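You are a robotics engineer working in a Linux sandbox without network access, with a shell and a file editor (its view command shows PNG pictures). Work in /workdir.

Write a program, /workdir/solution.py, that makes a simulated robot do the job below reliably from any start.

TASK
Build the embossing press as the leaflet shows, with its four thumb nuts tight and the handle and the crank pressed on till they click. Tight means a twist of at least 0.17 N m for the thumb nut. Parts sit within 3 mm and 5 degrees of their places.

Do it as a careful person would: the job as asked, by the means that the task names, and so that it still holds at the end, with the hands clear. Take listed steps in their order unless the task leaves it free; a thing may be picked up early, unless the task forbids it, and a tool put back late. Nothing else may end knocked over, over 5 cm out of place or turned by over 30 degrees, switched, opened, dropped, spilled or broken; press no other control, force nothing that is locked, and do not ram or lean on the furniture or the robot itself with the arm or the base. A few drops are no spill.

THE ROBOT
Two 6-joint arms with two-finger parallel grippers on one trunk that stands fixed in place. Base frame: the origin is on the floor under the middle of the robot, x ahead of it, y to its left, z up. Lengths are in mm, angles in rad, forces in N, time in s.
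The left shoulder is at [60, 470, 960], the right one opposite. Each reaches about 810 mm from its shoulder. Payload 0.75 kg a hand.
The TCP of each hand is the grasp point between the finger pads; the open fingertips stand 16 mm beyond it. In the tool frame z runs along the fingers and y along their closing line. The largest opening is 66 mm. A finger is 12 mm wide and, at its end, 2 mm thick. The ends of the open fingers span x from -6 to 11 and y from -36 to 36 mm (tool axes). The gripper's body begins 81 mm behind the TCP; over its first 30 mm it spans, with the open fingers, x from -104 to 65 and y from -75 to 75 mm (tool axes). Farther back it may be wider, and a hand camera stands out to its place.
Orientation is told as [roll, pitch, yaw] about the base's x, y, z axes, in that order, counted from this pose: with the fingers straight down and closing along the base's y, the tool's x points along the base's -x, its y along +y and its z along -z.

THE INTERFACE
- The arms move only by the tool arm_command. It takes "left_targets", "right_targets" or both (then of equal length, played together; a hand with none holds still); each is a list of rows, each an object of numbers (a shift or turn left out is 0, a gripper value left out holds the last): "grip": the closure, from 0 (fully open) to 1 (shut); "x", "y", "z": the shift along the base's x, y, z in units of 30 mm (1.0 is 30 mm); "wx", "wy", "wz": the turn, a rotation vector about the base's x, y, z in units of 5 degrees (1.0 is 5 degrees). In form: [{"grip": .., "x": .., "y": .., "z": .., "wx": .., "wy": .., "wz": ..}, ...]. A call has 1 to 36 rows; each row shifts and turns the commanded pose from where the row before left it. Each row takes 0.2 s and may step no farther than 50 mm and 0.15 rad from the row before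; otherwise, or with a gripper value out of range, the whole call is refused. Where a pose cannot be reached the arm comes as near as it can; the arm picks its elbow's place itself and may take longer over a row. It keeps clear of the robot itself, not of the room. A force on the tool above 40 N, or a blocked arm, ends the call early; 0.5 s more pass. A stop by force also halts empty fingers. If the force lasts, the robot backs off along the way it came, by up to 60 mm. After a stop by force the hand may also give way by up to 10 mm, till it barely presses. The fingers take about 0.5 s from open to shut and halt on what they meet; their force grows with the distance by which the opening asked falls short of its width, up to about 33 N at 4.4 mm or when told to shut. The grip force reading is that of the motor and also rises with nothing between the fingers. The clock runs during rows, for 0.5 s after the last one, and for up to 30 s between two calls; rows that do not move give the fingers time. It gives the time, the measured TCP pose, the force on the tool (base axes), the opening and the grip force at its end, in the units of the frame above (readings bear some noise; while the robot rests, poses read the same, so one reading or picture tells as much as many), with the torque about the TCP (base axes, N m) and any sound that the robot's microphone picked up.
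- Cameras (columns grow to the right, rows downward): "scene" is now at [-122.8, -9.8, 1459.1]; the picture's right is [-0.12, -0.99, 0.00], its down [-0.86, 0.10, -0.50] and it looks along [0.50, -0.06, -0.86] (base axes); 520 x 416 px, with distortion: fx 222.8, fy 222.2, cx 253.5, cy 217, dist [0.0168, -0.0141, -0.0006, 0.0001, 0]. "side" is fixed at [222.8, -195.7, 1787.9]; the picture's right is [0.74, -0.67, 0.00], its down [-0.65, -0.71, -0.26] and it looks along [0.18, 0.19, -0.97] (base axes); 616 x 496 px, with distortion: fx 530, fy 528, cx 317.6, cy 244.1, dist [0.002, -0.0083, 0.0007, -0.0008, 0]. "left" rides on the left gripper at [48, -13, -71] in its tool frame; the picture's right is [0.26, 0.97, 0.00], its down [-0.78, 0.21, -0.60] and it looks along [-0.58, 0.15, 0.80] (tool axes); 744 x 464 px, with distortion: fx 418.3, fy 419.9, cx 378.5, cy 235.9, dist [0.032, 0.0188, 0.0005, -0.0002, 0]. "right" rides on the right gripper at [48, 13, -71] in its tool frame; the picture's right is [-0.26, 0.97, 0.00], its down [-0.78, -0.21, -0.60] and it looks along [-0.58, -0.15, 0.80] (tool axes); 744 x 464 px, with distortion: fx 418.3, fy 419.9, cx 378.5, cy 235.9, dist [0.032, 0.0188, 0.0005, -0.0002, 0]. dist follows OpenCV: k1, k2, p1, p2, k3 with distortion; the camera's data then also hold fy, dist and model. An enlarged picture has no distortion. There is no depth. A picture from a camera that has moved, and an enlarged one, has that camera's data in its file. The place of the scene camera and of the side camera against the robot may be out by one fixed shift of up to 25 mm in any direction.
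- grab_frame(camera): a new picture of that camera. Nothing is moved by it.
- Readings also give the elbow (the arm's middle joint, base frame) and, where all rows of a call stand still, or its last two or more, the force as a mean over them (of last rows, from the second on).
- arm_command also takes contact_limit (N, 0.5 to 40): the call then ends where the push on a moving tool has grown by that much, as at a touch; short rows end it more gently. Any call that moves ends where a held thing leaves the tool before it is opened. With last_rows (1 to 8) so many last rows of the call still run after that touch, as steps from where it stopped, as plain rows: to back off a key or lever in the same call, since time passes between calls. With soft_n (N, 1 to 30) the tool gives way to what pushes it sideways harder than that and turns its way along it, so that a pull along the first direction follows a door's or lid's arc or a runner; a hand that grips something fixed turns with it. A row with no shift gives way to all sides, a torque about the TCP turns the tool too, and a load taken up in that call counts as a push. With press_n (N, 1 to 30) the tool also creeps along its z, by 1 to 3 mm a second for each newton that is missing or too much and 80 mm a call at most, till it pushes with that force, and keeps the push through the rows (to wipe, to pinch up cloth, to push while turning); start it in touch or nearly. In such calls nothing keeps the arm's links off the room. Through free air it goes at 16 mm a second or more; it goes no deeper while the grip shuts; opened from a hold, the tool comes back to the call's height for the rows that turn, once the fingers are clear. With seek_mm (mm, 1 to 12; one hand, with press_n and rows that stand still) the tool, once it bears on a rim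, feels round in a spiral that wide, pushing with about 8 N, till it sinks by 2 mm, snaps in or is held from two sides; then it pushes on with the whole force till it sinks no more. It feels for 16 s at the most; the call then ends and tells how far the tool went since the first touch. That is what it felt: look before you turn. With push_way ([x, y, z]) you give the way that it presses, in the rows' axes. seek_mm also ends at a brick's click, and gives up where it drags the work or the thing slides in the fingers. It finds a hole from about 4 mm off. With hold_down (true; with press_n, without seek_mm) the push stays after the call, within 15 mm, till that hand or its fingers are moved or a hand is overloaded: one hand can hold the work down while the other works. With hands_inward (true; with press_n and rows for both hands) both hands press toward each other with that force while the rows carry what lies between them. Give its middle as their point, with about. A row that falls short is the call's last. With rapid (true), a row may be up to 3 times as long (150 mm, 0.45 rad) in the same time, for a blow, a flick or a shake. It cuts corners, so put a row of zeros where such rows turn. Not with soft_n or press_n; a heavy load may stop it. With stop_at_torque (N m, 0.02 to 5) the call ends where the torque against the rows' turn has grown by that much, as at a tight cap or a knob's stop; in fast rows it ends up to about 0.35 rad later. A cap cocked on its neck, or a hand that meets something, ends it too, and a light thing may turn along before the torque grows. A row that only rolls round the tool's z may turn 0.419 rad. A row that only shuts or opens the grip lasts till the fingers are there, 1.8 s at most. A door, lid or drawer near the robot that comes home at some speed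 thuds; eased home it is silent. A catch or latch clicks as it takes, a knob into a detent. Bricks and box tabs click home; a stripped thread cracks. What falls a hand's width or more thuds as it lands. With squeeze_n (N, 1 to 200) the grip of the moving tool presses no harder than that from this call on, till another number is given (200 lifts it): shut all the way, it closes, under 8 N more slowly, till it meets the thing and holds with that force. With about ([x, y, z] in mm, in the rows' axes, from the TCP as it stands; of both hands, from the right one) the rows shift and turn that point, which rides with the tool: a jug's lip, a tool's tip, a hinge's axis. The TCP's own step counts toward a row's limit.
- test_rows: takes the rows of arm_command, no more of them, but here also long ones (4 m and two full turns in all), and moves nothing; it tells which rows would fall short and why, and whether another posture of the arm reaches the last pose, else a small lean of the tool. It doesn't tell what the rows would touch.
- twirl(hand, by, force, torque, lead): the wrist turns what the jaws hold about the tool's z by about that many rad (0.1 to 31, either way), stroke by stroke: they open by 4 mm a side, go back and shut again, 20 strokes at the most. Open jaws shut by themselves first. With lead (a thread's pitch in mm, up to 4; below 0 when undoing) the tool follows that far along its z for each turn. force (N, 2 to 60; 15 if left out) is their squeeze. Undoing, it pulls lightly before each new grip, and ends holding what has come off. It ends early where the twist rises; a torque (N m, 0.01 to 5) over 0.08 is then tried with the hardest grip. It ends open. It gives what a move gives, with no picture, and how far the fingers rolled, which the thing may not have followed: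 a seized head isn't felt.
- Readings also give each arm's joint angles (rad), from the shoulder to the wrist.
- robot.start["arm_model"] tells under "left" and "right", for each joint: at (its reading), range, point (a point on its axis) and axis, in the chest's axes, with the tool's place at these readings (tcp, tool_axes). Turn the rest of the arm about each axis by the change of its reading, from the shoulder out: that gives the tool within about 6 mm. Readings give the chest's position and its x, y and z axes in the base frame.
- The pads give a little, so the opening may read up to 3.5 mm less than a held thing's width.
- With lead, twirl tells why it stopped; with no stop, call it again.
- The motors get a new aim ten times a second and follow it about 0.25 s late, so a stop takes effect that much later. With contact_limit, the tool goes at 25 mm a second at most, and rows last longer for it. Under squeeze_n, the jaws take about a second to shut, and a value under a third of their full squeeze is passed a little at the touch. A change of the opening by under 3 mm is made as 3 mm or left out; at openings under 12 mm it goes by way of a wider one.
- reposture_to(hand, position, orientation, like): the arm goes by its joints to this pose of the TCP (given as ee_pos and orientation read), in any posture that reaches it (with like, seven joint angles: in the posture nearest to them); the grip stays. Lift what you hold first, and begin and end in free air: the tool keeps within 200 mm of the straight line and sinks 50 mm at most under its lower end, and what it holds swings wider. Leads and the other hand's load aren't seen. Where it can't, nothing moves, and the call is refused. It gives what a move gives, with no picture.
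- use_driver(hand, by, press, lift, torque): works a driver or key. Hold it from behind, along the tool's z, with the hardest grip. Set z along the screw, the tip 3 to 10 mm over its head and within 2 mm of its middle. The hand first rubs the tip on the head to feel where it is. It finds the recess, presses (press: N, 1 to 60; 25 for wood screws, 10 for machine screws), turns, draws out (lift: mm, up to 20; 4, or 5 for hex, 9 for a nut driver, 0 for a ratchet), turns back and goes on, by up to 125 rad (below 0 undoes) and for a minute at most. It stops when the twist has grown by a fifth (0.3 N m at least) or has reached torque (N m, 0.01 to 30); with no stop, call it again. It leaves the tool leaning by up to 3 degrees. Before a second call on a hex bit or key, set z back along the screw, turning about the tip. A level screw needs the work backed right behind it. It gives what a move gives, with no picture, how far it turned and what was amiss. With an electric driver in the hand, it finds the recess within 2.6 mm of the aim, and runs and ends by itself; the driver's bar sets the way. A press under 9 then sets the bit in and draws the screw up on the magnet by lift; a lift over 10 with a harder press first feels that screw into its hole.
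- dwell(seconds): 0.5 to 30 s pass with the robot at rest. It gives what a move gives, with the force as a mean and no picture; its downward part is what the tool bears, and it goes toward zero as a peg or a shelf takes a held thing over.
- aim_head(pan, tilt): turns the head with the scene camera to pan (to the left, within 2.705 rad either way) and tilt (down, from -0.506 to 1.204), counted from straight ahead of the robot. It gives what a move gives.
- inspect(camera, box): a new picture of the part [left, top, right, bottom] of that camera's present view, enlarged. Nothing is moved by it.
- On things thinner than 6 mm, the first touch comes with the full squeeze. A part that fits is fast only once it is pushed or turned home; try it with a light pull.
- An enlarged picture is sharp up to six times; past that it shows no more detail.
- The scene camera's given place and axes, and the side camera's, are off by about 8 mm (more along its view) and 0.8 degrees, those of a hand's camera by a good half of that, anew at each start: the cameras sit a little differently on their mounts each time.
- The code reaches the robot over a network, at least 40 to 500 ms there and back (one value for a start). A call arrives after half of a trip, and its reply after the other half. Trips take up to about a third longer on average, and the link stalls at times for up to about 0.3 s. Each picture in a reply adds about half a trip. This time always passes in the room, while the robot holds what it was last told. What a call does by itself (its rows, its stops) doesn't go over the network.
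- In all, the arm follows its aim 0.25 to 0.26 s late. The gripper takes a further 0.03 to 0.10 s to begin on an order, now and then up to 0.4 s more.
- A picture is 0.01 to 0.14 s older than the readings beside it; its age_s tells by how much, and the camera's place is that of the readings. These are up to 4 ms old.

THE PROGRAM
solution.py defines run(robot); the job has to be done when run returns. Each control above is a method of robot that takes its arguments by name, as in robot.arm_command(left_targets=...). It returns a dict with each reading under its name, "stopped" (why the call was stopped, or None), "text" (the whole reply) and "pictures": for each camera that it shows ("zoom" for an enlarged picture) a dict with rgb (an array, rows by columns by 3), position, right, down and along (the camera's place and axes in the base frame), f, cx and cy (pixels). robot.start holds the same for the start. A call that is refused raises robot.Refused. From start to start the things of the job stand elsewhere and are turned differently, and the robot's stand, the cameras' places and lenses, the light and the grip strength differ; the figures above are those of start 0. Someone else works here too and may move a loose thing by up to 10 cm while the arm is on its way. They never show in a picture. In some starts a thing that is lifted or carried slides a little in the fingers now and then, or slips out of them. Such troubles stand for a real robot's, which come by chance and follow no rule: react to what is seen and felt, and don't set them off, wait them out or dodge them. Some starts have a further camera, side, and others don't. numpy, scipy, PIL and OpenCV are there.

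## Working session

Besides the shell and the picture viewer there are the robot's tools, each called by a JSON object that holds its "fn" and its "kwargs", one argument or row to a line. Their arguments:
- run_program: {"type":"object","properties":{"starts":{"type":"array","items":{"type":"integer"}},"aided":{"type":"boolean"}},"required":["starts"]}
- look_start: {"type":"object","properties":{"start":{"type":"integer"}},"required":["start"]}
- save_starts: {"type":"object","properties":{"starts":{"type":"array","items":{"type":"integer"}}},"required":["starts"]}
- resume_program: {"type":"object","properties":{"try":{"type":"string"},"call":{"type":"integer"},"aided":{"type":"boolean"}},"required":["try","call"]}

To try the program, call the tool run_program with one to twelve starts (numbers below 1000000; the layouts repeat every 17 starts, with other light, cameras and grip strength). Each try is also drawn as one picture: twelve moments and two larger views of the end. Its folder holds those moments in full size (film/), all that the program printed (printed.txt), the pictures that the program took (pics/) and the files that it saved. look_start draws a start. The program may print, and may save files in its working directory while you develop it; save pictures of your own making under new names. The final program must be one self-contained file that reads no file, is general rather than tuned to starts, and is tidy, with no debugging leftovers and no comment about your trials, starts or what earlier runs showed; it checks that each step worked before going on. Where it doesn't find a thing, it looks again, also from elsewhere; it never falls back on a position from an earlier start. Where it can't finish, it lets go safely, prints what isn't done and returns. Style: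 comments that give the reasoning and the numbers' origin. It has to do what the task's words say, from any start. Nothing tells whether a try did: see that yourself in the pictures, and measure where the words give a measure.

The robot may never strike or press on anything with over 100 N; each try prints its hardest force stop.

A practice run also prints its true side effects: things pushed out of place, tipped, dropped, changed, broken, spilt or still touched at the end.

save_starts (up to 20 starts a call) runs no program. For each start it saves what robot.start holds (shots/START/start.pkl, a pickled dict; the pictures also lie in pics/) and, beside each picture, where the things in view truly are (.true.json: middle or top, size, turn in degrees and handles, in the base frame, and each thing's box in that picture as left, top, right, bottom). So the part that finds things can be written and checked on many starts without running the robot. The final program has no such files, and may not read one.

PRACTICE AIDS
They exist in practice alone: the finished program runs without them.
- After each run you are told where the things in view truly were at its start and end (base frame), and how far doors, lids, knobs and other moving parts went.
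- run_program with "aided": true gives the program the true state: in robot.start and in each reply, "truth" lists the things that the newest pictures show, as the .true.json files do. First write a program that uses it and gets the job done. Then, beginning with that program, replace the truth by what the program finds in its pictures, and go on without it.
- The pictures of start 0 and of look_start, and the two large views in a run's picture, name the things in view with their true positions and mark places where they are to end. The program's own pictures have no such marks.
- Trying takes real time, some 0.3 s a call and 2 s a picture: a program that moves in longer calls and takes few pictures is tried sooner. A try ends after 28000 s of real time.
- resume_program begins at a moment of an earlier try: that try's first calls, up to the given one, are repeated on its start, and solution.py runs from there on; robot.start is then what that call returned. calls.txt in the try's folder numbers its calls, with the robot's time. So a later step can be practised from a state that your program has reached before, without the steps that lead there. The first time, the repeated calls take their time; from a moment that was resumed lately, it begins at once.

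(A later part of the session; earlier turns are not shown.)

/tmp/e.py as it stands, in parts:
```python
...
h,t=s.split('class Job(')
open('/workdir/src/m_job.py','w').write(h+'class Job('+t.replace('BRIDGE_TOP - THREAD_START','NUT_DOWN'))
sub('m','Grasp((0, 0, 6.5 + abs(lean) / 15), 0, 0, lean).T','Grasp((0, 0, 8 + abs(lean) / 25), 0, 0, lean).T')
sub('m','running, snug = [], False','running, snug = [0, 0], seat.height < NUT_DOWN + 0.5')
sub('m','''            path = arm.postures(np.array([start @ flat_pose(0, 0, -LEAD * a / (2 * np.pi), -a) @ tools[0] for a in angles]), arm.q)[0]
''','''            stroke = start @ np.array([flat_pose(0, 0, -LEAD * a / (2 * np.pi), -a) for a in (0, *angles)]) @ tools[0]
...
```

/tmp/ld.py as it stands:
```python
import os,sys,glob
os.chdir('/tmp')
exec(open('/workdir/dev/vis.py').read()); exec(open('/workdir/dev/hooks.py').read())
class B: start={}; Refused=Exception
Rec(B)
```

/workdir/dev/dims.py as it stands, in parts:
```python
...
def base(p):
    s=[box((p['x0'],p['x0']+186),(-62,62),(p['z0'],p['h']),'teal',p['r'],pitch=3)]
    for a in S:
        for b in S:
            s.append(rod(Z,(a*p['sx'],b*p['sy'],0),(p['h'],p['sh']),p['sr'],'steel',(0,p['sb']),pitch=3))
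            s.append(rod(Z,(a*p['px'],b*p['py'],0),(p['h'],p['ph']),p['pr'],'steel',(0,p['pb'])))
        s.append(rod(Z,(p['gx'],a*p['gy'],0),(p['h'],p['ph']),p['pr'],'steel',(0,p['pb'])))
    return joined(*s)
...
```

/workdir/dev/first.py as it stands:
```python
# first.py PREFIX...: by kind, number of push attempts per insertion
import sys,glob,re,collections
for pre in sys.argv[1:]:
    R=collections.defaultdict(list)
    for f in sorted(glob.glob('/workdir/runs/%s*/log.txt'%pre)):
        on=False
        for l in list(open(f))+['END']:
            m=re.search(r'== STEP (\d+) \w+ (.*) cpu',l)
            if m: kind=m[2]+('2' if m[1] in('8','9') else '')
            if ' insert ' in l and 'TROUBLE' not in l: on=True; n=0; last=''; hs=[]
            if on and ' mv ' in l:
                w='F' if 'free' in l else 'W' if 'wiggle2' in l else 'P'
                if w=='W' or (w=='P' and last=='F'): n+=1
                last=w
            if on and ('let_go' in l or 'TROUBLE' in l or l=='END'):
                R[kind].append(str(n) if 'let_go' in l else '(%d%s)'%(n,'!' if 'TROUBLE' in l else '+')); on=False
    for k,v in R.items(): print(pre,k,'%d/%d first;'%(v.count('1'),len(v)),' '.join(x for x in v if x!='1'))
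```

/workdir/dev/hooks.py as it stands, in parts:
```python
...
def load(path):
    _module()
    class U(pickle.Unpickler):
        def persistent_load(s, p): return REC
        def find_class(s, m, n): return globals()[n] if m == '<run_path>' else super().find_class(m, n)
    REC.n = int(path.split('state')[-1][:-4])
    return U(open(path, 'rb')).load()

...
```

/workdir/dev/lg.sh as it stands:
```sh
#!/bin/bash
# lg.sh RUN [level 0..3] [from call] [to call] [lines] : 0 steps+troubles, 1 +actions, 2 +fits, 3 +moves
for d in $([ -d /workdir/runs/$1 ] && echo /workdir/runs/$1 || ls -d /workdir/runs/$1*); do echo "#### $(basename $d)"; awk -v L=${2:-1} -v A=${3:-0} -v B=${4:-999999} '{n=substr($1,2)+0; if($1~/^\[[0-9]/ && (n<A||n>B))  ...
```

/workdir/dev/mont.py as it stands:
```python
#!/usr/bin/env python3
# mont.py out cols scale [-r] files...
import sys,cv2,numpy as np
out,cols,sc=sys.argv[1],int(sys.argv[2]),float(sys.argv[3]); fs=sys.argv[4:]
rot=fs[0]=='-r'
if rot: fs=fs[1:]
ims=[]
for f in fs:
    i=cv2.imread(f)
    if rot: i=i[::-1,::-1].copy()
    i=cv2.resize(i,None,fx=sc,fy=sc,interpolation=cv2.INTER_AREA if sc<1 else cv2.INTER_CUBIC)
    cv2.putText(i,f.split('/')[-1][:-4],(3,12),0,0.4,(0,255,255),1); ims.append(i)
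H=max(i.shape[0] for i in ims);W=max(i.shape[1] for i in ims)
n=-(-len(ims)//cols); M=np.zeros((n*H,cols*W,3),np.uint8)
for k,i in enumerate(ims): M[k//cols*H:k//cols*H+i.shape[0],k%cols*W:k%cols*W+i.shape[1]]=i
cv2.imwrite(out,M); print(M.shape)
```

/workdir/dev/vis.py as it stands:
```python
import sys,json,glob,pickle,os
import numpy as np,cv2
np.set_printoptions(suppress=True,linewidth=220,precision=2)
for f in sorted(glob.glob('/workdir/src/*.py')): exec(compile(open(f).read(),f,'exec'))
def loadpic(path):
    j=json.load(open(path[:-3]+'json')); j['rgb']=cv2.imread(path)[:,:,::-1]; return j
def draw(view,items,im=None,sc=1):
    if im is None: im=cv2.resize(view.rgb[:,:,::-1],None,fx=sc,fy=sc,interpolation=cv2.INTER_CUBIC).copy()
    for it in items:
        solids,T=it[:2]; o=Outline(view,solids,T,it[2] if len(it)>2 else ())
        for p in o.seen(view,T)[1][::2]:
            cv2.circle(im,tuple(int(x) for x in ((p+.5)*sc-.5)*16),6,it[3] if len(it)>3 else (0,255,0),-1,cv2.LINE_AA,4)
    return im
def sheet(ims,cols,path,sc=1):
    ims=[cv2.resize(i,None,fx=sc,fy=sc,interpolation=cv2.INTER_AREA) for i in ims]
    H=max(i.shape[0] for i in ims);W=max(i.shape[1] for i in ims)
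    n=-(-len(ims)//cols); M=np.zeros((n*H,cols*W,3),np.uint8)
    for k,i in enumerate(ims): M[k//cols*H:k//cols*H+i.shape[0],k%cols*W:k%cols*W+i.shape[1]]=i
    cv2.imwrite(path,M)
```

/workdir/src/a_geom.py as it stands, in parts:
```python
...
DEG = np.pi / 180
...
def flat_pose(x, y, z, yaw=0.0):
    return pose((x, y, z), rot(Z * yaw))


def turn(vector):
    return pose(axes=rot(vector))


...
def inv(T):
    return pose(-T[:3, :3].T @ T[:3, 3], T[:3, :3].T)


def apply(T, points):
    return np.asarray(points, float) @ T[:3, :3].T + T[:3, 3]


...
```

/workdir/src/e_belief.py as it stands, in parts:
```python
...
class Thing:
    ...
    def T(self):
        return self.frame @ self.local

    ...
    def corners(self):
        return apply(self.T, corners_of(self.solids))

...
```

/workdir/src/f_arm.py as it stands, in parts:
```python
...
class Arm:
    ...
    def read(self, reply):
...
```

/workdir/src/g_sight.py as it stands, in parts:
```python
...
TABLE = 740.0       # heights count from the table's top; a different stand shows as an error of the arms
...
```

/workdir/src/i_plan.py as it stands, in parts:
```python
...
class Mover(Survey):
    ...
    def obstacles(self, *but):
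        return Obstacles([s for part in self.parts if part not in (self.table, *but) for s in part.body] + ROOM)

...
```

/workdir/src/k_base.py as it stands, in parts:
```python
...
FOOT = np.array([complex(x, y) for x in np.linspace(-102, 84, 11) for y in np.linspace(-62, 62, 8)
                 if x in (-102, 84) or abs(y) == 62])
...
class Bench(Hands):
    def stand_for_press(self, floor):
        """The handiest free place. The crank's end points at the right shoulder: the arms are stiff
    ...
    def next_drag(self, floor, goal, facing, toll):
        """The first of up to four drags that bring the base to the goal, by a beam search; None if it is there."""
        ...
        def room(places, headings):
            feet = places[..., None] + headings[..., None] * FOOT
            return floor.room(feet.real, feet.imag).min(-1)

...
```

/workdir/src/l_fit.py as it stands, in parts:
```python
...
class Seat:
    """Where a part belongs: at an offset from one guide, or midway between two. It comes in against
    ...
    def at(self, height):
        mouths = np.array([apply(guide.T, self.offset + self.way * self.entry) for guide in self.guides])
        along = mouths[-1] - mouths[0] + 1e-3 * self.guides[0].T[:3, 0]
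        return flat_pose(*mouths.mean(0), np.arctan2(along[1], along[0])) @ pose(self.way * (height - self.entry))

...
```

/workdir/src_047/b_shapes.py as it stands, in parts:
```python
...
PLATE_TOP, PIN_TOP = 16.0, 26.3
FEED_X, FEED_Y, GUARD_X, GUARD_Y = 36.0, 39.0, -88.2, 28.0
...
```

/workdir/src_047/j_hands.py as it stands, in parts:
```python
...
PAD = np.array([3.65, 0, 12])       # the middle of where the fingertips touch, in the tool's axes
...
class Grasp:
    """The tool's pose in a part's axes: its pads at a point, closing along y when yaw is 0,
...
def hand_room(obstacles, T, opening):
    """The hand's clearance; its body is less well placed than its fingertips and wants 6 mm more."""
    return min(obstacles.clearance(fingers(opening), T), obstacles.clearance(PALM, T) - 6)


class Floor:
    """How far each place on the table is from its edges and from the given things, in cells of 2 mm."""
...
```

```bash
cd /workdir; cat > /tmp/t.py <<'E'
exec(open('/tmp/ld.py').read())
J=load('/workdir/runs/048_start45/state246.pkl')
floor = Floor(J, [part for part in J.parts if part not in (J.base, J.table)])
g,f=J.stand_for_press(floor); print(g, np.angle(f)/DEG)
for x,y,a in ((g.real,g.imag,np.angle(f)/DEG),(448.1,6.8,-147),(446.6,-24.6,-133),(444.3,-12.9,-147),(448.5,-10.9,-141)):
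    feet=complex(x,y)+np.exp(1j*a*DEG)*FOOT; r=floor.room(feet.real,feet.imag); 
    J.base.local=flat_pose(x,y,TABLE,a*DEG)
    print(x,y,a,r.min(),feet[r.argmin()].round(), [J.next_drag(floor,g,f,t) is None for t in (2,3,4,5,6)])
print(J.table.T[:3,3], [t.corners.min(0) for t in J.trays])
E
python /tmp/t.py; grep -n "STEP 1[456]" runs/048_start27/log.txt runs/048_start34/log.txt
```

```text
(475-25j) -132.99523304564184
475.0 -25.0 -132.99523304564184 20.0 (372-44j) [True, True, True, True, True]
448.1 6.8 -147 -12.0 (344+13j) [False, False, False, True, True]
446.6 -24.6 -133 -12.0 (344-44j) [False, True, True, True, True]
444.3 -12.9 -147 -14.0 (340-7j) [False, False, False, True, True]
448.5 -10.9 -141 -10.0 (344-16j) [False, True, True, True, True]
[353.7 -48.9 740. ] [array([402.8, 113. , 739.8]), array([ 404.9, -469.1,  739.7])]
runs/048_start27/log.txt:1406:[694 1110s] == STEP 14 mount feed plate cpu 102
runs/048_start27/log.txt:2798:[1128 1699s] == STEP 15 mount feed plate cpu 209
runs/048_start27/log.txt:2956:[1205 1796s] == STEP 16 mount bridge cpu 218
runs/048_start34/log.txt:1914:[886 1440s] == STEP 14 mount feed plate cpu 109
runs/048_start34/log.txt:2511:[1153 1860s] == STEP 15 mount feed plate cpu 164
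runs/048_start34/log.txt:2584:[1191 1927s] == STEP 16 mount bridge cpu 169
```

```bash
cd /workdir; dev/lg.sh 048_start27 3 694 760 200 | grep -v "fit . \(base\|frame\)" | cut -c1-140 | head -64
```

```text
#### 048_start27
[694 1110s] fit r guard q 0.90 n 140 d [0.2 -0 0 0.1 0.3 -0.1]
[694 1110s] fit l guard q 0.78 n 110 d [0 0.1 0.1 -0.1 0.1 -0.2]
[694 1110s] study True rel [-0.2 0.1 0] h 0.0 tilt 0.4 yaw -0.4 F[5 -6 -0] w65.6
[694 1110s] == STEP 14 mount feed plate cpu 102
[694 1110s] take feed plate9 right lean 13 sw 0 at [308.3 -340.5 763.3] room 16.1
[695 1125s] mv r 19 free [0.2 0.2 0.9 0.3 0 -0] F[4 3 -0] w66.0 tw -0.02
[696 1125s] fit r feed plate q 0.37 n 108 d [8.1 -4.1 -0.3 -0.2 -0.4 0.4]
[696 1125s] fit r feed plate q 1.00 n 96 d [-2.7 -8.9 1.5 1.8 0.3 -8]
[697 1127s] mv r 6 free [-1.3 0.2 -2.9 -0.3 0.5 0] F[1 1 2] w59.2 tw 0.06
[698 1129s] mv r 8 free [-1.2 -0.4 -1.9 -0.5 0.1 -0.1] F[1 0 2] w59.2 tw -0.00
[699 1130s] mv r 1 free [0.9 0.1 0.1 0.2 -0.1 0] F[1 1 -1] w59.2 tw 0.00
[700 1132s] shut want 44.7 F[0 0 0] w43.6 miss [1 -0 0.1 0.3 -0.2 0.1]
[701 1134s] mv r 7 [-0.1 0.9 1.6 0.3 -0.1 0.2] F[0 -0 -4] w43.6 tw 0.04
[702 1134s] fit r feed plate q 0.95 n 111 d [0.1 -0.3 0.2 0.4 0.1 0.4]
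[702 1134s] insert right lean 17
[703 1138s] mv l 16 free [-1.8 0.6 2.1 -0.1 -0.4 0.4] F[3 -1 1] w65.6 tw -0.00
[704 1143s] mv r 21 free [-1.5 0.4 2.9 0.3 -0.2 0.1] F[1 2 2] w43.6 tw 0.01
[705 1149s] mv l 22 free [0.3 0.3 -2.7 0.2 0.3 -0.1] F[0 0 2] w65.6 tw -0.01
[707 1149s] fit l feed plate q 0.82 n 114 d [-0.7 -0.1 1.2 -0.3 0.1 0.1]
[707 1149s] fit r feed plate q 0.91 n 111 d [0.1 -0.1 -0.1 0.3 -0.1 -0.2]
[707 1149s] study True rel [-5.9 -2.2 112] h 112.0 tilt 4.2 yaw 0.0 F[0 2 2] w43.6
[708 1151s] mv r 3 free [-0.5 0.2 -3.3 -0.2 0.3 0.2] F[3 9 -0] w43.6 tw -0.01
[709 1152s] mv r 1 free [-0.5 -0.3 -1.8 -0.3 0.3 0.1] F[1 4 -2] w43.6 tw -0.03
[710 1156s] mv r 17 free [1.7 1.3 4 0.1 -0.5 0] F[-0 1 2] w43.6 tw 0.02
[711 1157s] mv r 1 free [-0.2 1.3 1.6 0.1 0.1 0.1] F[0 3 1] w43.6 tw 0.01
[713 1157s] fit l feed plate q 0.51 n 140 d [0 0.2 -1.5 -0.4 -0 0]
[713 1157s] fit r feed plate q 0.46 n 104 d [-0.2 0.1 -0 -0.2 -0.2 0]
[713 1157s] fit r feed plate q 0.46 n 104 d [-0.2 0.1 -0 -0.2 -0.2 0]
[713 1157s] fit l feed plate q 0.51 n 140 d [0 0.2 -1.5 -0.4 -0 0]
[713 1157s] fit l feed plate q 0.60 n 141 d [0.1 -0 -3.1 -4.2 4.1 0.8]
[713 1157s] fit r feed plate q 0.94 n 107 d [-3.4 -7.1 1.7 -11.6 4.7 -3.6]
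[713 1157s] fit r feed plate q 0.94 n 107 d [-3.4 -7.1 1.7 -11.6 4.7 -3.6]
[713 1157s] fit l feed plate q 0.90 n 142 d [-1.5 -1.1 -0.3 -0.1 0.7 -0.2]
[713 1157s] study True rel [7.5 -1.3 21.8] h 21.8 tilt 13.5 yaw -3.6 F[0 3 1] w43.6 SLID [9 0.2 -2.5 -0.4 13.4 -0.3]
[714 1162s] mv r 10 free [-0.3 0.5 -1.1 -0.2 0.2 0] F[3 8 -2] w43.6 tw 0.02
[715 1162s] mv r 1 free [-0.6 0.5 -0.8 0 0.1 0.1] F[3 9 -2] w43.6 tw -0.02
[716 1163s] mv r 1 free [-0.6 0.5 -0.8 0 0.1 0.1] F[2 7 -3] w43.6 tw 0.01
[717 1164s] mv r 1 free [-0.3 0.5 -0.6 0 -0 -0.1] F[2 7 -3] w43.6 tw 0.01
[719 1164s] fit l feed plate q 0.91 n 133 d [-0.6 0 -0.5 0.2 -0.2 -0.3]
[719 1164s] fit r feed plate q 0.90 n 107 d [0.4 -0.2 0.1 0.1 0.2 0.2]
[719 1164s] study True rel [0 0.1 13.6] h 13.6 tilt 4.1 yaw -0.2 F[2 7 -3] w43.6 SLID [9.1 0.4 -2.7 -0.5 13 -0.1]
[720 1167s] mv r 4 [0.3 0.5 8.5 0.5 -0.5 0.1] F[-2 -4 10] w43.6 tw -0.02
[722 1167s] fit l feed plate q 0.89 n 139 d [-0.5 -0 -0.3 -0.5 0.1 -0.3]
[722 1167s] fit r feed plate q 0.90 n 107 d [0.3 -0.3 0 0 0.2 0.2]
[722 1167s] study True rel [0.2 0.2 13.1] h 13.1 tilt 4.3 yaw -0.1 F[-2 -4 10] w43.6 SLID [9.3 0.4 -2.8 -0.6 13.5 -0]
[723 1169s] mv r 2 [0.6 1.5 2.2 0.5 -0.2 -0] F[2 6 -4] w43.6 tw 0.01
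[724 1170s] mv r 1 free [-0.4 0.6 1.1 0.2 -0.2 0.2] F[2 5 1] w43.6 tw -0.03
[725 1171s] mv r 1 free [-0.3 0.6 1.5 0.2 0.1 0.1] F[-0 0 0] w43.6 tw -0.01
[726 1172s] mv r 1 free [-0.1 0.5 0.9 0.2 -0.1 0] F[1 4 2] w43.6 tw -0.01
[727 1173s] mv r 1 free [-0.1 0.5 0.9 0.3 -0.1 0.1] F[-0 -2 1] w43.6 tw 0.00
[728 1174s] mv r 1 free [-0.1 0.5 0.9 0.3 -0.1 0.1] F[-1 -1 -1] w43.6 tw -0.01
[729 1174s] mv r 1 free [-0 0.5 0.8 0.1 0 0.1] F[0 -1 -1] w43.6 tw 0.03
[731 1174s] fit l feed plate q 0.87 n 153 d [-0.3 0.1 0 -0 -0 -0.2]
[731 1174s] fit r feed plate q 0.90 n 110 d [0.2 -0.1 -0 -0 0.1 0.2]
[731 1174s] study True rel [0.3 -0.2 17.3] h 17.3 tilt 3.9 yaw -0.0 F[0 -1 -1] w43.6 SLID [9.4 0.4 -2.8 -0.8 13.6 -0]
[732 1180s] mv r 19 wiggle0.0 [-0.1 0.3 4.5 0.1 -0.5 0] F[-1 2 12] w43.6 tw 0.00
[733 1182s] mv r 3 [-0 0.4 5.4 0.1 -0.5 0] F[-2 -5 10] w43.6 tw 0.02
[735 1182s] fit l feed plate q 0.88 n 141 d [-0.3 0.1 -0.1 -0.2 -0.1 -0.2]
[735 1182s] fit r feed plate q 0.91 n 107 d [0.2 -0.2 0 -0 0.1 0.1]
[735 1182s] study True rel [0.5 0.4 12.8] h 12.8 tilt 4.5 yaw -0.0 F[-2 -5 10] w43.6 SLID [9.5 0.4 -2.8 -0.7 13.7 -0]
[736 1184s] mv r 2 [-0.1 0.2 -1.7 0 0.1 0] F[2 5 -5] w43.6 tw -0.01
[737 1185s] mv r 1 free [-0.1 0.8 -0.6 0 -0 0] F[5 12 -5] w43.6 tw -0.01
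[738 1186s] mv r 1 free [-0.1 0.8 -0.4 0 -0 0] F[6 13 -5] w43.6 tw 0.04
```

```bash
cd /workdir; cat dev/seq.sh; for s in 24 25 27 34 45; do dev/seq.sh 048_start$s "feed" 1 420; done; python dev/first.py 048
```

```text
#!/bin/bash
# seq.sh RUNPREFIX kindregex minstudies : study sequences of long insertions
for r in /workdir/runs/$1*; do awk -v R=$(basename $r | sed 's/.*start/s/') -v K="$2" -v M=$3 '/== STEP/{s=$7 $8; k=$5} / insert /{n=0; o=R " step" k " " $1 " " $4 $6; on=(s~K)} on&&/ study /{n++; match($0,/rel \[[^]]*\]/); a=substr($0,RSTART+5,RLENGTH-6); split(a,v," "); match($0,/yaw [-0-9.]*/); y=substr($0,RSTART+4,RLENGTH-4); if(n>1) o=o sprintf(" %.1f,%.1f,%s|%.0f",v[1],v[2],y,v[3])} on&&(/let_go/||/TROUBLE/){if(n>=M) print substr(o,1,'${4:-260}') (/TROUBLE/?" !":""); on=0}' $r/log.txt; done | sed 's/\([ ,-]\)0\./\1./g'
s24 step14 [694 right19 2.4,1.0,-.1|18 .9,-.5,-.1|13 -.8,-.3,-.1|5 -.6,-.4,.2|2
s24 step15 [738 right23 1.1,-.2,.0|19 .6,-.1,.0|13 1.1,.8,.1|0
s25 step14 [608 right18 .3,-.3,.2|20 .7,.9,-.4|15 -.3,-.9,.1|3
s25 step15 [693 right27 .1,.7,-.6|19 .5,.0,-.1|13 -.8,.1,.0|10 .7,.3,-.1|14 .3,.1,-.0|2
s27 step14 [702 right17 7.5,-1.3,-3.6|22 .0,.1,-.2|14 .2,.2,-.1|13 .3,-.2,-.0|17 .5,.4,-.0|13 .9,-.4,-.1|16 .4,.0,.0|13 .9,-.2,.0|16 .6,.5,-.2|13 .4,.4,-.1|15 .2,.4,.1|16 .1,.0,.2|13 -.1,-.9,.2|16 -.1,-1.5,-.3|13 1.3,-2.6,.7|15 -.2,-1.1,.3|13 .6,-.8,-.1|14 -.7,.7,-.1|11 .9,.1,-.0|14 1.2,.1,.0|15 1.1,.1,-.0|12 1.8,-.8,-.2|16 -.3,-1.3,-1.0|13 1.7,-1.8,-.3|17 1.1 !
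s27 step14 [916 right25 8.8,-.5,-3.7|21 1.2,-.2,.0|14 -3.7,.2,.0|13 .5,.2,-.1|16 -1.3,-1.2,.1|12 1.0,.4,-.2|16 -1.7,.0,.2|13 3.2,.6,.2|17 1.2,.3,.1|12 11.3,-3.7,-.2|17 6.1,1.0,-.2|15 -.5,.1,-1.7|12 -.5,-.3,.3|17 -2.0,-.8,.4|12 .9,.4,.2|14 -.5,-.4,.2|11 .9,.4,.1|16 -1.7,-.4,.0|11 -3.5,.5,.3|15 -.1,-.3,-.0|15 -3.5,-.7,.4|11 .7,-.5,.2|15 -3.3,-.4,-.2|11 .9,-.4,.2|15 -4 !
s27 step14 [1103 right20 3.6,.2,-.3|18 1.8,.3,.0|14 .3,-.3,-.2|3
s27 step15 [1136 right19 .1,.7,-.5|17 -1.6,.6,.2|18 -3.2,1.6,-.1|12 1.2,.4,.1|15 -2.2,.8,.2|12 .2,-1.0,.1|16 -.8,.3,-.3|13 .8,-.2,.1|18 -3.2,1.4,-.1|5
s34 step14 [895 right19 16.9,.8,-3.9|19 11.8,.4,-4.5|15 .6,1.7,-1.7|15 10.3,-3.4,-3.4|19 -1.0,-1.8,-1.6|22 -3.2,-3.3,.7|31 -3.2,-2.3,1.3|31 4.2,1.7,-.2|30 -1.8,3.8,1.0|30 -1.1,3.9,1.3|30 1.5,2.4,-.1|30 -1.0,2.3,.2|31 1.3,2.5,-.4|34 -1.6,-.2,.8|30 .7,-.0,.1|35 -1.9,-.5,.4|31 1.0,-.3,.1|33 -1.8,.6,.1|31 -1.4,1.4,.2|33 .3,1.7,-.2|35 -2.1,-.6,.5|32 .7,.6,-.1|35 -7.9,-.7,1.2|32 -.5,-.6,.1|36 !
s34 step14 [1113 right27 .9,-1.2,.1|18 -.0,-.5,.1|14 -1.7,.5,.3|12 .3,.0,-.1|15 -.1,-1.0,.2|4
s34 step15 [1163 right24 .2,1.6,-.2|18 -.3,1.1,-.1|14 -.6,.8,.0|5
s45 step14 [1146 left39 -.1,-1.2,-.4|18 -.6,-2.7,.2|14 -2.2,-2.5,-.1|11 -.2,-.3,-.1|17 -.8,-2.5,.2|11 .4,-1.7,.2|13 -2.4,-1.0,.1|14 .8,2.5,-.2|22 -1.9,.7,-.9|18 -.2,1.6,-1.1|19 1.9,1.2,.0|21 -1.1,.7,.0|17 1.5,.9,.2|20 -4.5,-2.2,.3|12 -.5,-.6,-.1|16 -1.9,-2.2,.1|12 .6,-.3,.0|17 -1.8,-2.2,-.2|11 .1,-2.3,-.2|11 .1,-.6,-.1|15 -2.2,-2.3,.0|12 .8,-.0,.2|16 -3.8,-2.5,-.1|12 .3,-.7 !
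s45 step14 [1377 left41 !
s45 step14 [1405 left41 !
s45 step14 [1435 left39 1.1,-.4,-.3|17 -.8,-2.4,.1|12 -1.4,-1.8,.4|12 .1,1.7,-.1|18 -3.5,-.5,.3|14 1.1,-.1,-.1|18 -2.0,.7,-.1|17 1.3,-.7,-.2|15 -3.9,-1.7,.1|12 -5.4,-.5,-.1|18 .7,-1.1,.1|14 -3.8,1.1,-.1|17 2.1,-2.5,.2|17 -5.0,-1.9,.3|13 1.1,-.6,.1|16 -.8,-1.6,.2|13 -1.2,.7,-.1|20 -4.0,-1.7,.3|12 -2.8,-1.9,.3|12 1.2,-2.5,.0|13 -.8,-.5,.2|15 1.2,-.2,-.0|18 -5.7,-1.9,.1|12 .1,.7,0 !
s45 step14 [1643 left39 !
s45 step14 [1673 left39 .8,.3,-.5|16 .9,-2.0,.1|10 -.6,-1.4,.2|10 .4,.1,-.0|13 -2.1,-.7,-.0|12 .4,-1.0,-.3|14 .1,-1.5,.2|11 1.8,-1.8,-.0|12 -4.0,.3,.3|14 -4.1,-.1,.6|17 .2,.3,.1|18 -2.9,-1.0,.2|13 1.7,-1.4,-.1|12 -2.5,-.8,.3|13 .7,.3,.0|18 -.5,-1.4,.2|12 .7,.2,.0|17 -1.4,-1.8,.1|10 -1.7,-1.2,.1|15 -.2,1.3,-.4|18 -1.9,-1.4,.2|11 .8,.1,-.1|14 -3.0,.2,.3|13 .1,-.8,-.0|18  !
048 frame 14/25 first; 2 3 2 2 2 3 2 2 (0!) 2 3
048 block 20/24 first; 2 2 2 9
048 steel roller 9/12 first; 2 2 3
048 block2 13/24 first; 2 3 2 2 2 3 2 3 3 2 3
048 brass roller 10/16 first; 3 2 (2!) (1!) (1!) (0!)
048 pad 1/28 first; 2 2 3 3 4 2 4 (12!) 2 6 6 (12!) 4 3 2 (0!) 4 2 2 2 4 (12!) (12!) (12!) (12!) (12!) (12!)
048 guard 7/10 first; (0!) 2 2
048 feed plate 8/31 first; 2 (0!) 2 3 (12!) (12!) 4 (12!) 2 (12!) (12!) (12!) (12!) 2 (0!) 2 4 (12!) (0!) (0!) (12!) (0!) (12!)
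048 bridge 5/8 first; 2 6 2
048 nut 25/32 first; 2 2 2 5 2 3 7
048 crank 2/9 first; (0!) 2 2 2 (0!) 2 2
048 handle 6/6 first; 
```

```bash
cd /workdir; cat > /tmp/t.py <<'E'
exec(open('/tmp/ld.py').read())
for run,n in (('27',694),('34',886),('27',1128)):
    J=load('/workdir/runs/048_start%s/state%d.pkl'%(run,n))
    b=-1 if n!=1128 else 1
    seat=Seat('feed plate',[J.base],(0,b*FEED_Y,PLATE_TOP),PIN_TOP-PLATE_TOP,short=2)
    ob=J.obstacles()
    for ang in (0,-4,4):
        T=seat.at(2)@turn(X*ang*DEG)
        print(run,b,ang,'slab y',apply(inv(J.base.T)@T,Z*36)[1].round(1),[round(min(hand_room(ob,seat.at(h)@turn(X*ang*DEG)@Grasp((0,0,36),44.7,0,0,tip,pad=PAD-2*Z).T,44.7) for h in range(2,40,3)),1) for tip in (13,-13)])
E
python /tmp/t.py; for s in 24 25 27 34; do awk '/STEP 1[45] /{on=1} /STEP 16 /{on=0} on&&/ insert /{n=0} on&&/ study /{n++; if(n==1) print FILENAME,$0}' runs/048_start$s/log.txt | tr -s ' '| cut -c15-110; done
```

```text
27 -1 0 slab y -39.1 [np.float64(-17.0), np.float64(-3.2)]
27 -1 -4 slab y -36.6 [np.float64(-17.9), np.float64(-7.4)]
27 -1 4 slab y -41.6 [np.float64(-12.5), np.float64(0.8)]
34 -1 0 slab y -39.0 [np.float64(-17.1), np.float64(-3.4)]
34 -1 -4 slab y -36.5 [np.float64(-17.9), np.float64(-7.3)]
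34 -1 4 slab y -41.6 [np.float64(-12.5), np.float64(0.7)]
27 1 0 slab y 39.0 [np.float64(-2.3), np.float64(-16.1)]
27 1 -4 slab y 41.5 [np.float64(1.9), np.float64(-11.5)]
27 1 4 slab y 36.5 [np.float64(-6.2), np.float64(-18.7)]
24/log.txt [700 1130s] study True rel [ -0. -1.4 106.2] h 106.2 tilt 3.6 yaw 0.2 F[-0. 2. 2.] w4
24/log.txt [742 1190s] study True rel [ 2.3 0. 107.1] h 107.1 tilt 3.5 yaw 0.3 F[ 1. -0. 1.] w43
25/log.txt [614 899s] study True rel [ 0.8 -2. 108.8] h 108.8 tilt 4.4 yaw 0.3 F[0. 2. 1.] w43.8
25/log.txt [698 1042s] study True rel [ 0.8 2.9 106.4] h 106.4 tilt 0.6 yaw 0.2 F[1. 0. 1.] w43.
27/log.txt [707 1149s] study True rel [ -5.9 -2.2 112. ] h 112.0 tilt 4.2 yaw 0.0 F[0. 2. 2.] w4
27/log.txt [921 1404s] study True rel [ 3.9 0.7 106.2] h 106.2 tilt 3.8 yaw -0.2 F[ 0. 0. -2.] w
27/log.txt [1108 1676s] study True rel [ -0.9 -3. 108.2] h 108.2 tilt 3.5 yaw 1.9 F[0. 1. 2.] w4
27/log.txt [1141 1730s] study True rel [ -1.3 -2. 109.1] h 109.1 tilt 4.4 yaw 0.6 F[1. 0. 1.] w4
34/log.txt [901 1490s] study True rel [ -4.8 -4.1 110.7] h 110.7 tilt 3.8 yaw -0.0 F[4. 7. 0.] w
34/log.txt [1117 1816s] study True rel [ 2.6 -2.6 105.4] h 105.4 tilt 3.0 yaw 0.0 F[-0. -1. 1.] 
34/log.txt [1167 1898s] study True rel [ -0.3 1.4 110.5] h 110.5 tilt 3.5 yaw 2.5 F[-0. 1. 2.] w
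```

```bash
cd /workdir; cat dev/pic.sh; ls runs/048_start27/o | grep -E "^07(07|13)"; ls runs/048_start34/o | grep -E "^09(01|0[4-9]|1[0-2])"; python dev/mont.py v/a.png 2 0.9 runs/048_start27/o/0707*feed* runs/048_start27/o/0713*feed*
```

```text
#!/bin/bash
# pic.sh RUN cols scale call... : montage of the pictures taken at those calls -> v/a.png
d=$(ls -d /workdir/runs/$1 /workdir/runs/$1* 2>/dev/null|head -1); c=$2; s=$3; shift 3
python - $d $c $s "$@" <<'P'
import sys,glob,os,subprocess
d=sys.argv[1]; calls=[int(l.split()[0]) for l in open(d+'/calls.txt') if 'inspect' in l or 'grab_frame' in l]
fs=sorted([f for f in glob.glob(d+'/pics/*.png') if not os.path.basename(f).startswith('000')],key=lambda f:int(os.path.basename(f).split('_')[0]))
m=dict(zip(calls[::-1],fs[::-1]))
subprocess.run(['python','/workdir/dev/mont.py','/workdir/v/a.png',sys.argv[2],sys.argv[3]]+[m[int(c)] for c in sys.argv[4:]])
P
0707l_base0.jpg
0707l_feed_plate9.jpg
0707l_frame5.jpg
0707r_feed_plate9.jpg
0713l_base0.jpg
0713l_feed_plate9.jpg
0713l_frame5.jpg
0713r_feed_plate9.jpg
0713r_frame6.jpg
0901l_base0.jpg
0901l_feed_plate10.jpg
0901l_frame6.jpg
0901r_feed_plate10.jpg
0909l_base0.jpg
0909l_feed_plate10.jpg
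0909l_frame5.jpg
0909l_frame6.jpg
0909r_base0.jpg
0909r_feed_plate10.jpg
0909r_frame6.jpg
(832, 1340, 3)
```

View /workdir/v/a.png

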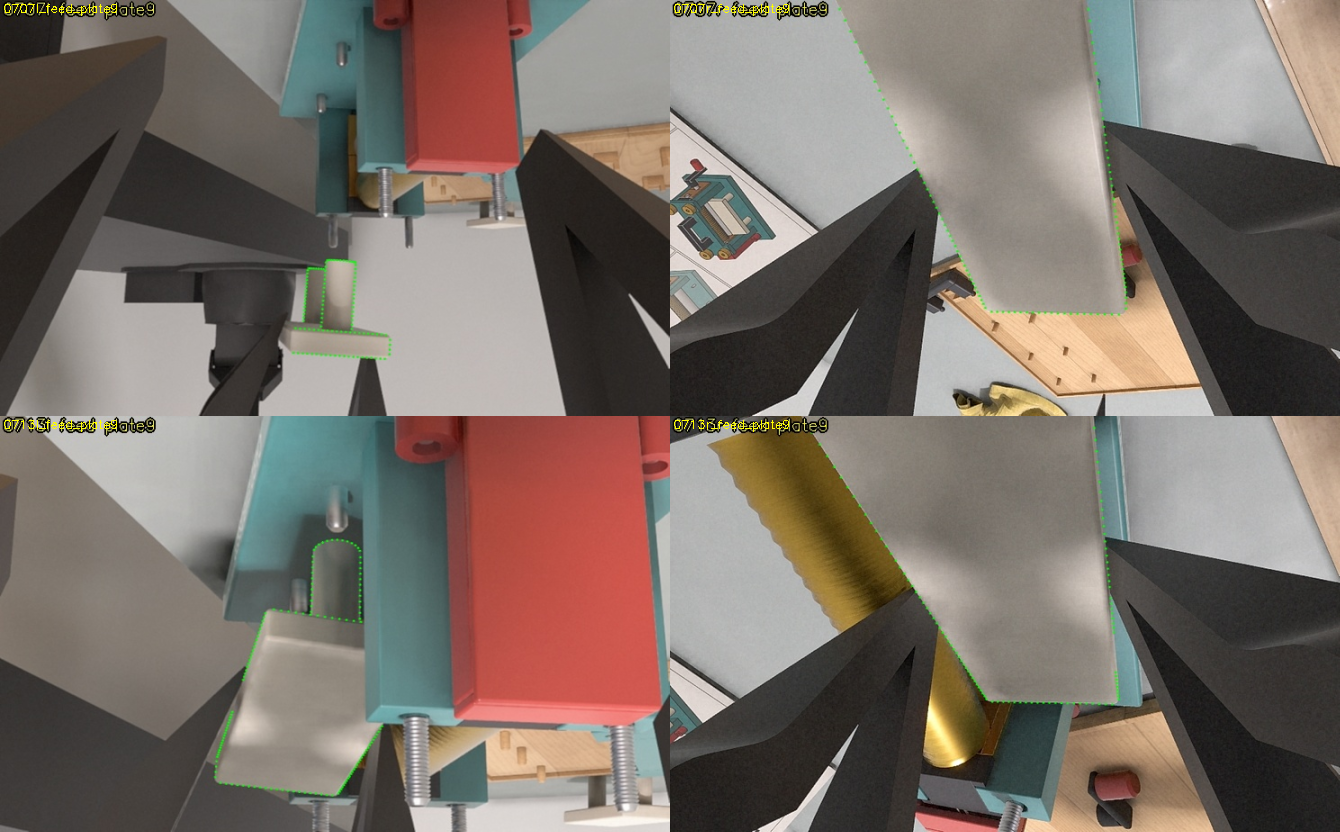

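```bash
cd /workdir; f() { awk -v A=$2 -v B=$3 '{n=substr($1,2)+0; if(n>=A&&n<=B) print}' runs/048_start$1/log.txt | tr -s ' ' | sed 's/\[ /[/g; s/\. / /g' | grep -v "fit . feed" | cut -c1-150; }; f 27 704 713; echo; f 27 918 928; echo; f 34 897 909
```

```text
[704 1143s] mv r 21 free [-1.5 0.4 2.9 0.3 -0.2 0.1] F[1 2 2.] w43.6 tw 0.01
[705 1149s] mv l 22 free [0.3 0.3 -2.7 0.2 0.3 -0.1] F[0 0 2.] w65.6 tw -0.01
[707 1149s] fit l base q 0.60 n 218 d [0.1 0.5 -0.5 0 0.2 0.1] sd [1.7 0.9 1.3 0.1 0.2 0.2] 0.1s
[707 1149s] fit r base q 0.96 n 24 d [-0 0 -0 0 0 -0.] sd [1.4 1.4 1.4 0.2 0.2 0.2] 0.1s
[707 1149s] fit r base q 0.96 n 24 d [0 -0 0 0 0 -0.] sd [1.4 1.4 1.4 0.2 0.2 0.2] 0.0s
[707 1149s] fit l base q 0.60 n 218 d [0.1 0.5 -0.5 0 0.2 0.1] sd [1.7 0.9 1.3 0.1 0.2 0.2] 0.0s
[707 1149s] fit l base q 0.76 n 211 d [-0.9 -7.3 -2.5 0.2 0.1 0.2] sd [3.4 3.1 1.3 0.1 0.2 2.5] 0.1s
[707 1149s] fit r base q 0.96 n 24 d [-3.6 0.9 -0.3 0.1 0.1 -0.2] sd [1.8 1.7 1.4 0.2 0.2 0.3] 0.0s
[707 1149s] fit l frame q 0.57 n 143 d [-0.2 -0.6 0.2 -0.1 0 -0 ] sd [0.4 0.8 0.2 0.1 0.1 0.2] 0.0s
[707 1149s] fit l frame q 0.57 n 143 d [-0.2 -0.6 0.2 -0.1 0 -0 ] sd [0.4 0.8 0.2 0.1 0.1 0.2] 0.0s
[707 1149s] fit l frame q 0.89 n 153 d [-0.1 0.6 0 -0 -0.1 0.1] sd [0.2 0.7 0.2 0.1 0.1 0.1] 0.0s
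[707 1149s] study True rel [-5.9 -2.2 112 ] h 112.0 tilt 4.2 yaw 0.0 F[0 2 2.] w43.6
[708 1151s] mv r 3 free [-0.5 0.2 -3.3 -0.2 0.3 0.2] F[3 9 -0.] w43.6 tw -0.01
[709 1152s] mv r 1 free [-0.5 -0.3 -1.8 -0.3 0.3 0.1] F[1 4 -2.] w43.6 tw -0.03
[710 1156s] mv r 17 free [1.7 1.3 4 0.1 -0.5 0 ] F[-0 1 2.] w43.6 tw 0.02
[711 1157s] mv r 1 free [-0.2 1.3 1.6 0.1 0.1 0.1] F[0 3 1.] w43.6 tw 0.01
[713 1157s] fit l base q 0.71 n 158 d [0.6 -0.4 -0 0 -0.2 -0 ] sd [0.8 0.6 0.6 0.1 0.1 0.2] 0.1s
[713 1157s] fit r base q 0.84 n 31 d [-1.1 -0.9 -0.4 0 0.1 -0.1] sd [0.8 1 0.8 0.2 0.1 0.2] 0.1s
[713 1157s] fit l frame q 0.74 n 100 d [-0.3 -0.1 0.5 -0.1 0 -0.1] sd [0.3 0.4 0.2 0.1 0.1 0.2] 0.0s
[713 1157s] fit l frame q 0.74 n 100 d [-0.3 -0.1 0.5 -0.1 0 -0.1] sd [0.3 0.4 0.2 0.1 0.1 0.2] 0.0s
[713 1157s] fit l frame q 0.85 n 152 d [-0.3 0.1 -0.2 -0.1 0.1 0.1] sd [0.2 0.3 0.1 0.1 0.1 0.1] 0.1s
[713 1157s] fit r frame q 0.48 n 64 d [0 -0.1 -0 -0 0 -0 ] sd [0.2 0.4 0.6 0.1 0.1 0.1] 0.0s
[713 1157s] fit r frame q 0.55 n 64 d [0.2 -0.5 0 -0 0 -0 ] sd [0.3 0.4 0.6 0.1 0.1 0.1] 0.0s
[713 1157s] fit l frame q 0.85 n 152 d [-0.3 0.1 -0.2 -0.1 0.1 0.1] sd [0.2 0.3 0.1 0.1 0.1 0.1] 0.0s
[713 1157s] study True rel [7.5 -1.3 21.8] h 21.8 tilt 13.5 yaw -3.6 F[0 3 1.] w43.6 SLID [9 0.2 -2.5 -0.4 13.4 -0.3]

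[919 1404s] mv l 4 free [-0.3 -1.3 -0 -0.1 0.1 -0.2] F[-3 2 1.] w65.6 tw -0.02
[921 1404s] fit l base q 0.69 n 167 d [-1 0.9 -0.9 0.1 0.1 -0 ] sd [0.8 0.5 0.6 0.1 0.1 0.2] 0.1s
[921 1404s] fit r base q 0.66 n 19 d [1.3 0.2 0.9 0.1 -0.1 -0.1] sd [0.7 0.8 0.7 0.1 0.1 0.1] 0.1s
[921 1404s] fit r base q 0.68 n 20 d [1.2 0.3 0.8 0.1 -0.1 -0.1] sd [0.7 0.8 0.7 0.1 0.1 0.2] 0.0s
[921 1404s] fit l base q 0.70 n 168 d [-1.1 0.9 -0.9 0.1 0.1 0 ] sd [0.8 0.5 0.6 0.1 0.1 0.2] 0.0s
[921 1404s] fit l frame q 0.60 n 158 d [0.2 0.1 0.2 -0 0 0.1] sd [0.2 0.5 0.2 0.1 0.1 0.2] 0.0s
[921 1404s] fit l frame q 0.60 n 158 d [0.2 0.1 0.2 -0 0 0.1] sd [0.2 0.5 0.2 0.1 0.1 0.2] 0.0s
[921 1404s] fit l frame q 0.81 n 128 d [0.2 0.1 -0 -0 -0 -0.1] sd [0.2 0.4 0.1 0.1 0.1 0.2] 0.0s
[921 1404s] study True rel [3.9 0.7 106.2] h 106.2 tilt 3.8 yaw -0.2 F[0 0 -2.] w43.6 SLID [10.3 0.1 -2.8 -0.4 17 -0.1]
[922 1406s] mv r 2 free [-0.2 -0.4 -0.1 -0.1 0.3 0 ] F[0 1 1.] w43.6 tw 0.01
[923 1410s] mv r 17 free [0.7 0.6 1.4 -0 -0.2 0.2] F[1 1 1.] w43.6 tw -0.01
[925 1410s] fit l base q 0.62 n 132 d [-0.2 0.4 -0.2 0 0.1 0 ] sd [0.7 0.5 0.5 0.1 0.1 0.2] 0.1s
[925 1410s] fit r base q 0.76 n 42 d [-0.2 0.6 1.1 0.2 0 -0.1] sd [0.6 0.7 0.7 0.1 0.1 0.1] 0.1s
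[925 1410s] fit r base q 0.78 n 42 d [-0.4 0.4 1.2 0.2 0.1 -0.2] sd [0.6 0.7 0.7 0.1 0.1 0.2] 0.0s
[925 1410s] fit l base q 0.62 n 134 d [-0.1 0.4 -0.3 0 0.1 0.1] sd [0.7 0.5 0.5 0.1 0.1 0.1] 0.0s
[925 1410s] fit l base q 0.72 n 132 d [0.9 3.1 0.1 -0 -0 -0.1] sd [3.1 3 0.5 0.1 0.1 2.5] 0.1s
[925 1410s] fit r base q 0.74 n 42 d [0.2 0.3 0.9 0.2 -0 -0.1] sd [0.8 0.9 0.7 0.1 0.1 0.2] 0.0s
[925 1410s] fit l frame q 0.64 n 103 d [0.4 0.2 0.3 -0.1 0 0.1] sd [0.2 0.5 0.2 0.1 0.1 0.2] 0.0s
[925 1410s] fit l frame q 0.64 n 103 d [0.4 0.2 0.3 -0.1 0 0.1] sd [0.2 0.5 0.2 0.1 0.1 0.2] 0.0s
[925 1410s] fit l frame q 0.84 n 113 d [0.4 0.3 -0.1 -0 -0 -0 ] sd [0.2 0.4 0.1 0.1 0.1 0.2] 0.0s
[925 1410s] fit r frame q 0.43 n 63 d [-0 -0.5 -0.1 -0 0 -0 ] sd [0.2 0.4 0.1 0.1 0.1 0.2] 0.0s
[925 1410s] fit r frame q 0.44 n 63 d [0.1 -0.6 -0 -0 0 -0 ] sd [0.2 0.4 0.1 0.1 0.1 0.2] 0.0s
[925 1410s] fit l frame q 0.84 n 113 d [0.4 0.3 -0.1 -0 -0 -0 ] sd [0.2 0.4 0.1 0.1 0.1 0.2] 0.0s
[925 1410s] study True rel [8.8 -0.5 20.7] h 20.7 tilt 12.9 yaw -3.7 F[1 1 1.] w43.6 SLID [17.8 1.1 -7.6 -1.8 30 0.2]
[926 1415s] mv r 10 free [-2 0.2 -1.9 0.1 0.2 0.1] F[2 7 -4.] w43.6 tw -0.02
[927 1416s] mv r 1 free [-1.2 -0 -0.5 -0 0.1 0.1] F[-0 -0 -3.] w43.6 tw 0.02
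[928 1417s] mv r 1 free [0.7 -0.6 0.2 -0.2 -0.1 -0.2] F[-1 -2 -1.] w43.6 tw -0.03

[898 1484s] mv r 24 free [-0.1 0.3 2 0 0.2 0 ] F[3 8 -1.] w43.7 tw -0.01
[899 1490s] mv l 22 free [-0.1 1 -3 0 0.4 -0.1] F[-5 2 1.] w65.6 tw 0.00
[901 1490s] fit l base q 0.60 n 194 d [0.4 -0 -0.4 -0 0.1 0.1] sd [1.5 1 1.3 0.1 0.2 0.2] 0.1s
[901 1490s] fit r base q 0.87 n 33 d [1.9 -1.7 0.1 -0.1 -0.1 -0.2] sd [1.2 1.3 1.2 0.2 0.1 0.2] 0.1s
[901 1490s] fit r base q 0.89 n 32 d [2.1 -1.5 0.3 -0 -0.1 -0.2] sd [1.2 1.3 1.2 0.2 0.1 0.2] 0.0s
[901 1490s] fit l base q 0.60 n 194 d [0.3 -0 -0.4 -0 0.1 0.1] sd [1.5 1 1.3 0.1 0.2 0.2] 0.0s
[901 1490s] fit l base q 0.72 n 190 d [-2.8 -8.3 -2.4 0.2 0.3 0.1] sd [3.4 3.2 1.3 0.2 0.2 2.5] 0.1s
[901 1490s] fit r base q 0.96 n 32 d [-1.1 2 0.4 0.1 -0 -0.2] sd [1.7 1.7 1.2 0.2 0.2 0.3] 0.0s
[901 1490s] fit l frame q 0.80 n 130 d [-0.1 0.4 -0 -0 -0 -0 ] sd [0.4 0.7 0.2 0.1 0.1 0.1] 0.0s
[901 1490s] fit l frame q 0.80 n 130 d [-0.1 0.4 -0 -0 -0 -0 ] sd [0.4 0.7 0.2 0.1 0.1 0.1] 0.0s
[901 1490s] fit l frame q 0.62 n 150 d [-0.4 0.5 0.3 -0.1 0.1 0 ] sd [0.4 0.5 0.2 0.1 0.1 0.2] 0.0s
[901 1490s] fit l frame q 0.62 n 150 d [-0.4 0.5 0.3 -0.1 0.1 0 ] sd [0.4 0.5 0.2 0.1 0.1 0.2] 0.0s
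[901 1490s] study True rel [-4.8 -4.1 110.7] h 110.7 tilt 3.8 yaw -0.0 F[4 7 0.] w43.7
[902 1493s] mv r 3 free [0.6 -1.3 -5.5 -0.5 0.5 -0.1] F[5 10 -1.] w43.7 tw 0.00
[903 1494s] mv r 2 free [0.4 -1.4 -4.6 -0.3 0.1 -0.1] F[2 4 -2.] w43.7 tw 0.00
[904 1495s] mv r 1 free [0.2 -0.4 -0.8 -0.1 0.1 -0.3] F[-0 1 -5.] w43.7 tw -0.02
[905 1499s] mv r 17 free [-0.4 0.9 4.6 0.3 -0.4 0.1] F[0 1 1.] w43.9 tw 0.01
[906 1500s] mv r 1 free [-1.5 1.1 0.6 0.2 0.2 0.3] F[-3 -7 -1.] w43.9 tw 0.02
[907 1501s] mv r 1 free [-0.4 0.9 1 0.3 -0 0.1] F[-3 -6 1.] w43.9 tw -0.01
[909 1501s] fit l base q 0.59 n 136 d [0.4 -0.7 -0 -0 -0 0.1] sd [0.3 0.4 0.1 0.1 0.1 0.1] 0.1s
[909 1501s] fit r base q 0.68 n 38 d [-2.1 -0.6 -1.1 0.1 0.2 -0.2] sd [0.8 0.8 0.8 0.1 0.1 0.2] 0.1s
[909 1501s] fit r base q 0.68 n 38 d [-1.6 -0.9 -1 0.1 0.2 -0.3] sd [0.8 0.8 0.8 0.1 0.1 0.2] 0.0s
[909 1501s] fit l base q 0.59 n 141 d [0.4 -0.7 -0 -0 -0 0 ] sd [0.3 0.4 0.1 0.1 0.1 0.1] 0.0s
[909 1501s] fit l base q 0.65 n 136 d [1.6 0.7 -0 0 -0.1 0.2] sd [3 3 0.1 0.1 0.1 2.5] 0.1s
[909 1501s] fit r base q 0.69 n 29 d [0.5 3.2 1.6 0.1 -0.2 0.3] sd [0.8 0.9 0.8 0.2 0.1 0.2] 0.0s
[909 1501s] fit r base q 0.90 n 33 d [5.6 8.1 1 0.1 -0.1 0.1] sd [3.1 3.1 0.8 0.2 0.1 2.5] 0.1s
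[909 1501s] fit l base q 0.69 n 136 d [-0.9 0 -0 -0.1 -0 -0 ] sd [0.8 0.8 0.1 0.1 0.1 0.2] 0.0s
[909 1501s] fit l frame q 0.72 n 132 d [-0.8 -0.5 -0 -0 -0 -0.1] sd [0.3 0.4 0.1 0.1 0.1 0.1] 0.0s
[909 1501s] fit r frame q 0.90 n 84 d [-0.1 0.1 0.7 -0 -0 -0 ] sd [0.3 0.4 0.3 0.1 0.1 0.1] 0.0s
[909 1501s] fit r frame q 0.89 n 82 d [-0.2 0.2 0.6 -0 -0 -0 ] sd [0.3 0.4 0.3 0.1 0.1 0.1] 0.0s
[909 1501s] fit l frame q 0.72 n 132 d [-0.8 -0.5 -0 -0 -0 -0.1] sd [0.3 0.4 0.1 0.1 0.1 0.1] 0.0s
[909 1501s] fit l frame q 0.47 n 94 d [0 -0 -0.1 0 -0 -0 ] sd [0.3 0.4 0.2 0.1 0.1 0.2] 0.0s
[909 1501s] fit r frame q 0.42 n 14 d [-0.1 0 -0.1 0 -0 0 ] sd [0.4 0.4 0.3 0.1 0.1 0.2] 0.0s
[909 1501s] fit r frame q 0.42 n 14 d [-0.1 0 -0.1 0 -0 0 ] sd [0.4 0.4 0.3 0.1 0.1 0.2] 0.0s
[909 1501s] fit l frame q 0.47 n 94 d [0 -0 -0.1 0 -0 -0 ] sd [0.3 0.4 0.2 0.1 0.1 0.2] 0.0s
[909 1501s] study True rel [16.9 0.8 18.6] h 18.6 tilt 13.8 yaw -3.9 F[-3 -6 1.] w43.9 SLID [7.3 -0.7 -1.9 1.1 13.4 -0.6]
```

```bash
cd /workdir; python dev/mont.py v/a.png 2 1.0 runs/048_start27/o/0707l_base0.jpg runs/048_start27/o/0713l_base0.jpg runs/048_start34/o/0901l_base0.jpg runs/048_start34/o/0909l_base0.jpg; sed -n '/^def locate/,/^$/p;/^class Fit/,/^def refine/p' src/c_vision.py | head -90
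```

```text
(924, 1488, 3)
class Fit:
    """A fitted pose, the information that the picture gave on it, and how well edges were found."""

    def __init__(self, T, information=None, hits=(), owners=()):
        self.T = T
        self.information = np.zeros((6, 6)) if information is None else information
        self.hits, self.owners = np.asarray(hits), np.asarray(owners)
        self.quality = float(np.sum(hits) / max(len(hits), 25))


def refine(view, solids, T, prior, cov, screens=(), doubt=None):
def locate(view, solids, prior, cov, screens=(), reach=None, keep=2):
    """Fit a shape, searching round its prior pose as widely as the doubt about it asks."""
    middle = apply(prior, middle_of(solids))
    size = norm(apply(prior, corners_of(solids)) - middle).max()
    deviation = np.sqrt(np.diag(cov))
    # The likeliest shift in space for a given shift in the picture, and the doubt about the depth that is left.
    A = np.array([view.project(middle + way) - view.project(middle) for way in np.eye(3)]).T
    gain = cov[:3, :3] @ A.T @ np.linalg.inv(A @ cov[:3, :3] @ A.T + np.eye(2))
    depth = np.sqrt(np.trace(cov[:3, :3] - gain @ A @ cov[:3, :3]))
    # Guesses lie so close that from one to the next the outline turns by 6 mm or grows by 3 %.
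    pitches = np.r_[0.03 * norm(middle - view.eye), [np.clip(6 / size, 3 * DEG, 13 * DEG)] * 3]
    counts = np.minimum(2.2 * np.r_[depth, deviation[3:]] / pitches + 0.3, (1, 2, 2, 5)).astype(int)
    guesses = []
    for steps in itertools.product(*[range(-count, count + 1) for count in counts]):
        if norm(steps / (counts + 0.6)) <= 1:
            away, *vector = steps * pitches
            T = pose(middle + away * unit(middle - view.eye), rot(vector)) @ shifted(prior, -middle)
            shift, fineness, score = rough_fit(view, solids, T, screens, reach or 1.5 + 3 * deviation[:3].max())
            guesses.append((score, shifted(T, gain @ shift)))
    guesses.sort(key=lambda guess: -guess[0])
    pinned = A @ np.c_[np.eye(3), -skew(middle - prior[:3, 3])] / fineness
    doubt = np.linalg.inv(np.linalg.inv(cov) + pinned.T @ pinned + np.linalg.inv(spread(pitches[0], pitches[0], 4, 4)))
    fits = [refine(view, solids, T, prior, cov, screens, doubt) for score, T in guesses[:keep] if score > 0]
    return max(fits, key=lambda fit: fit.quality, default=Fit(prior))
```

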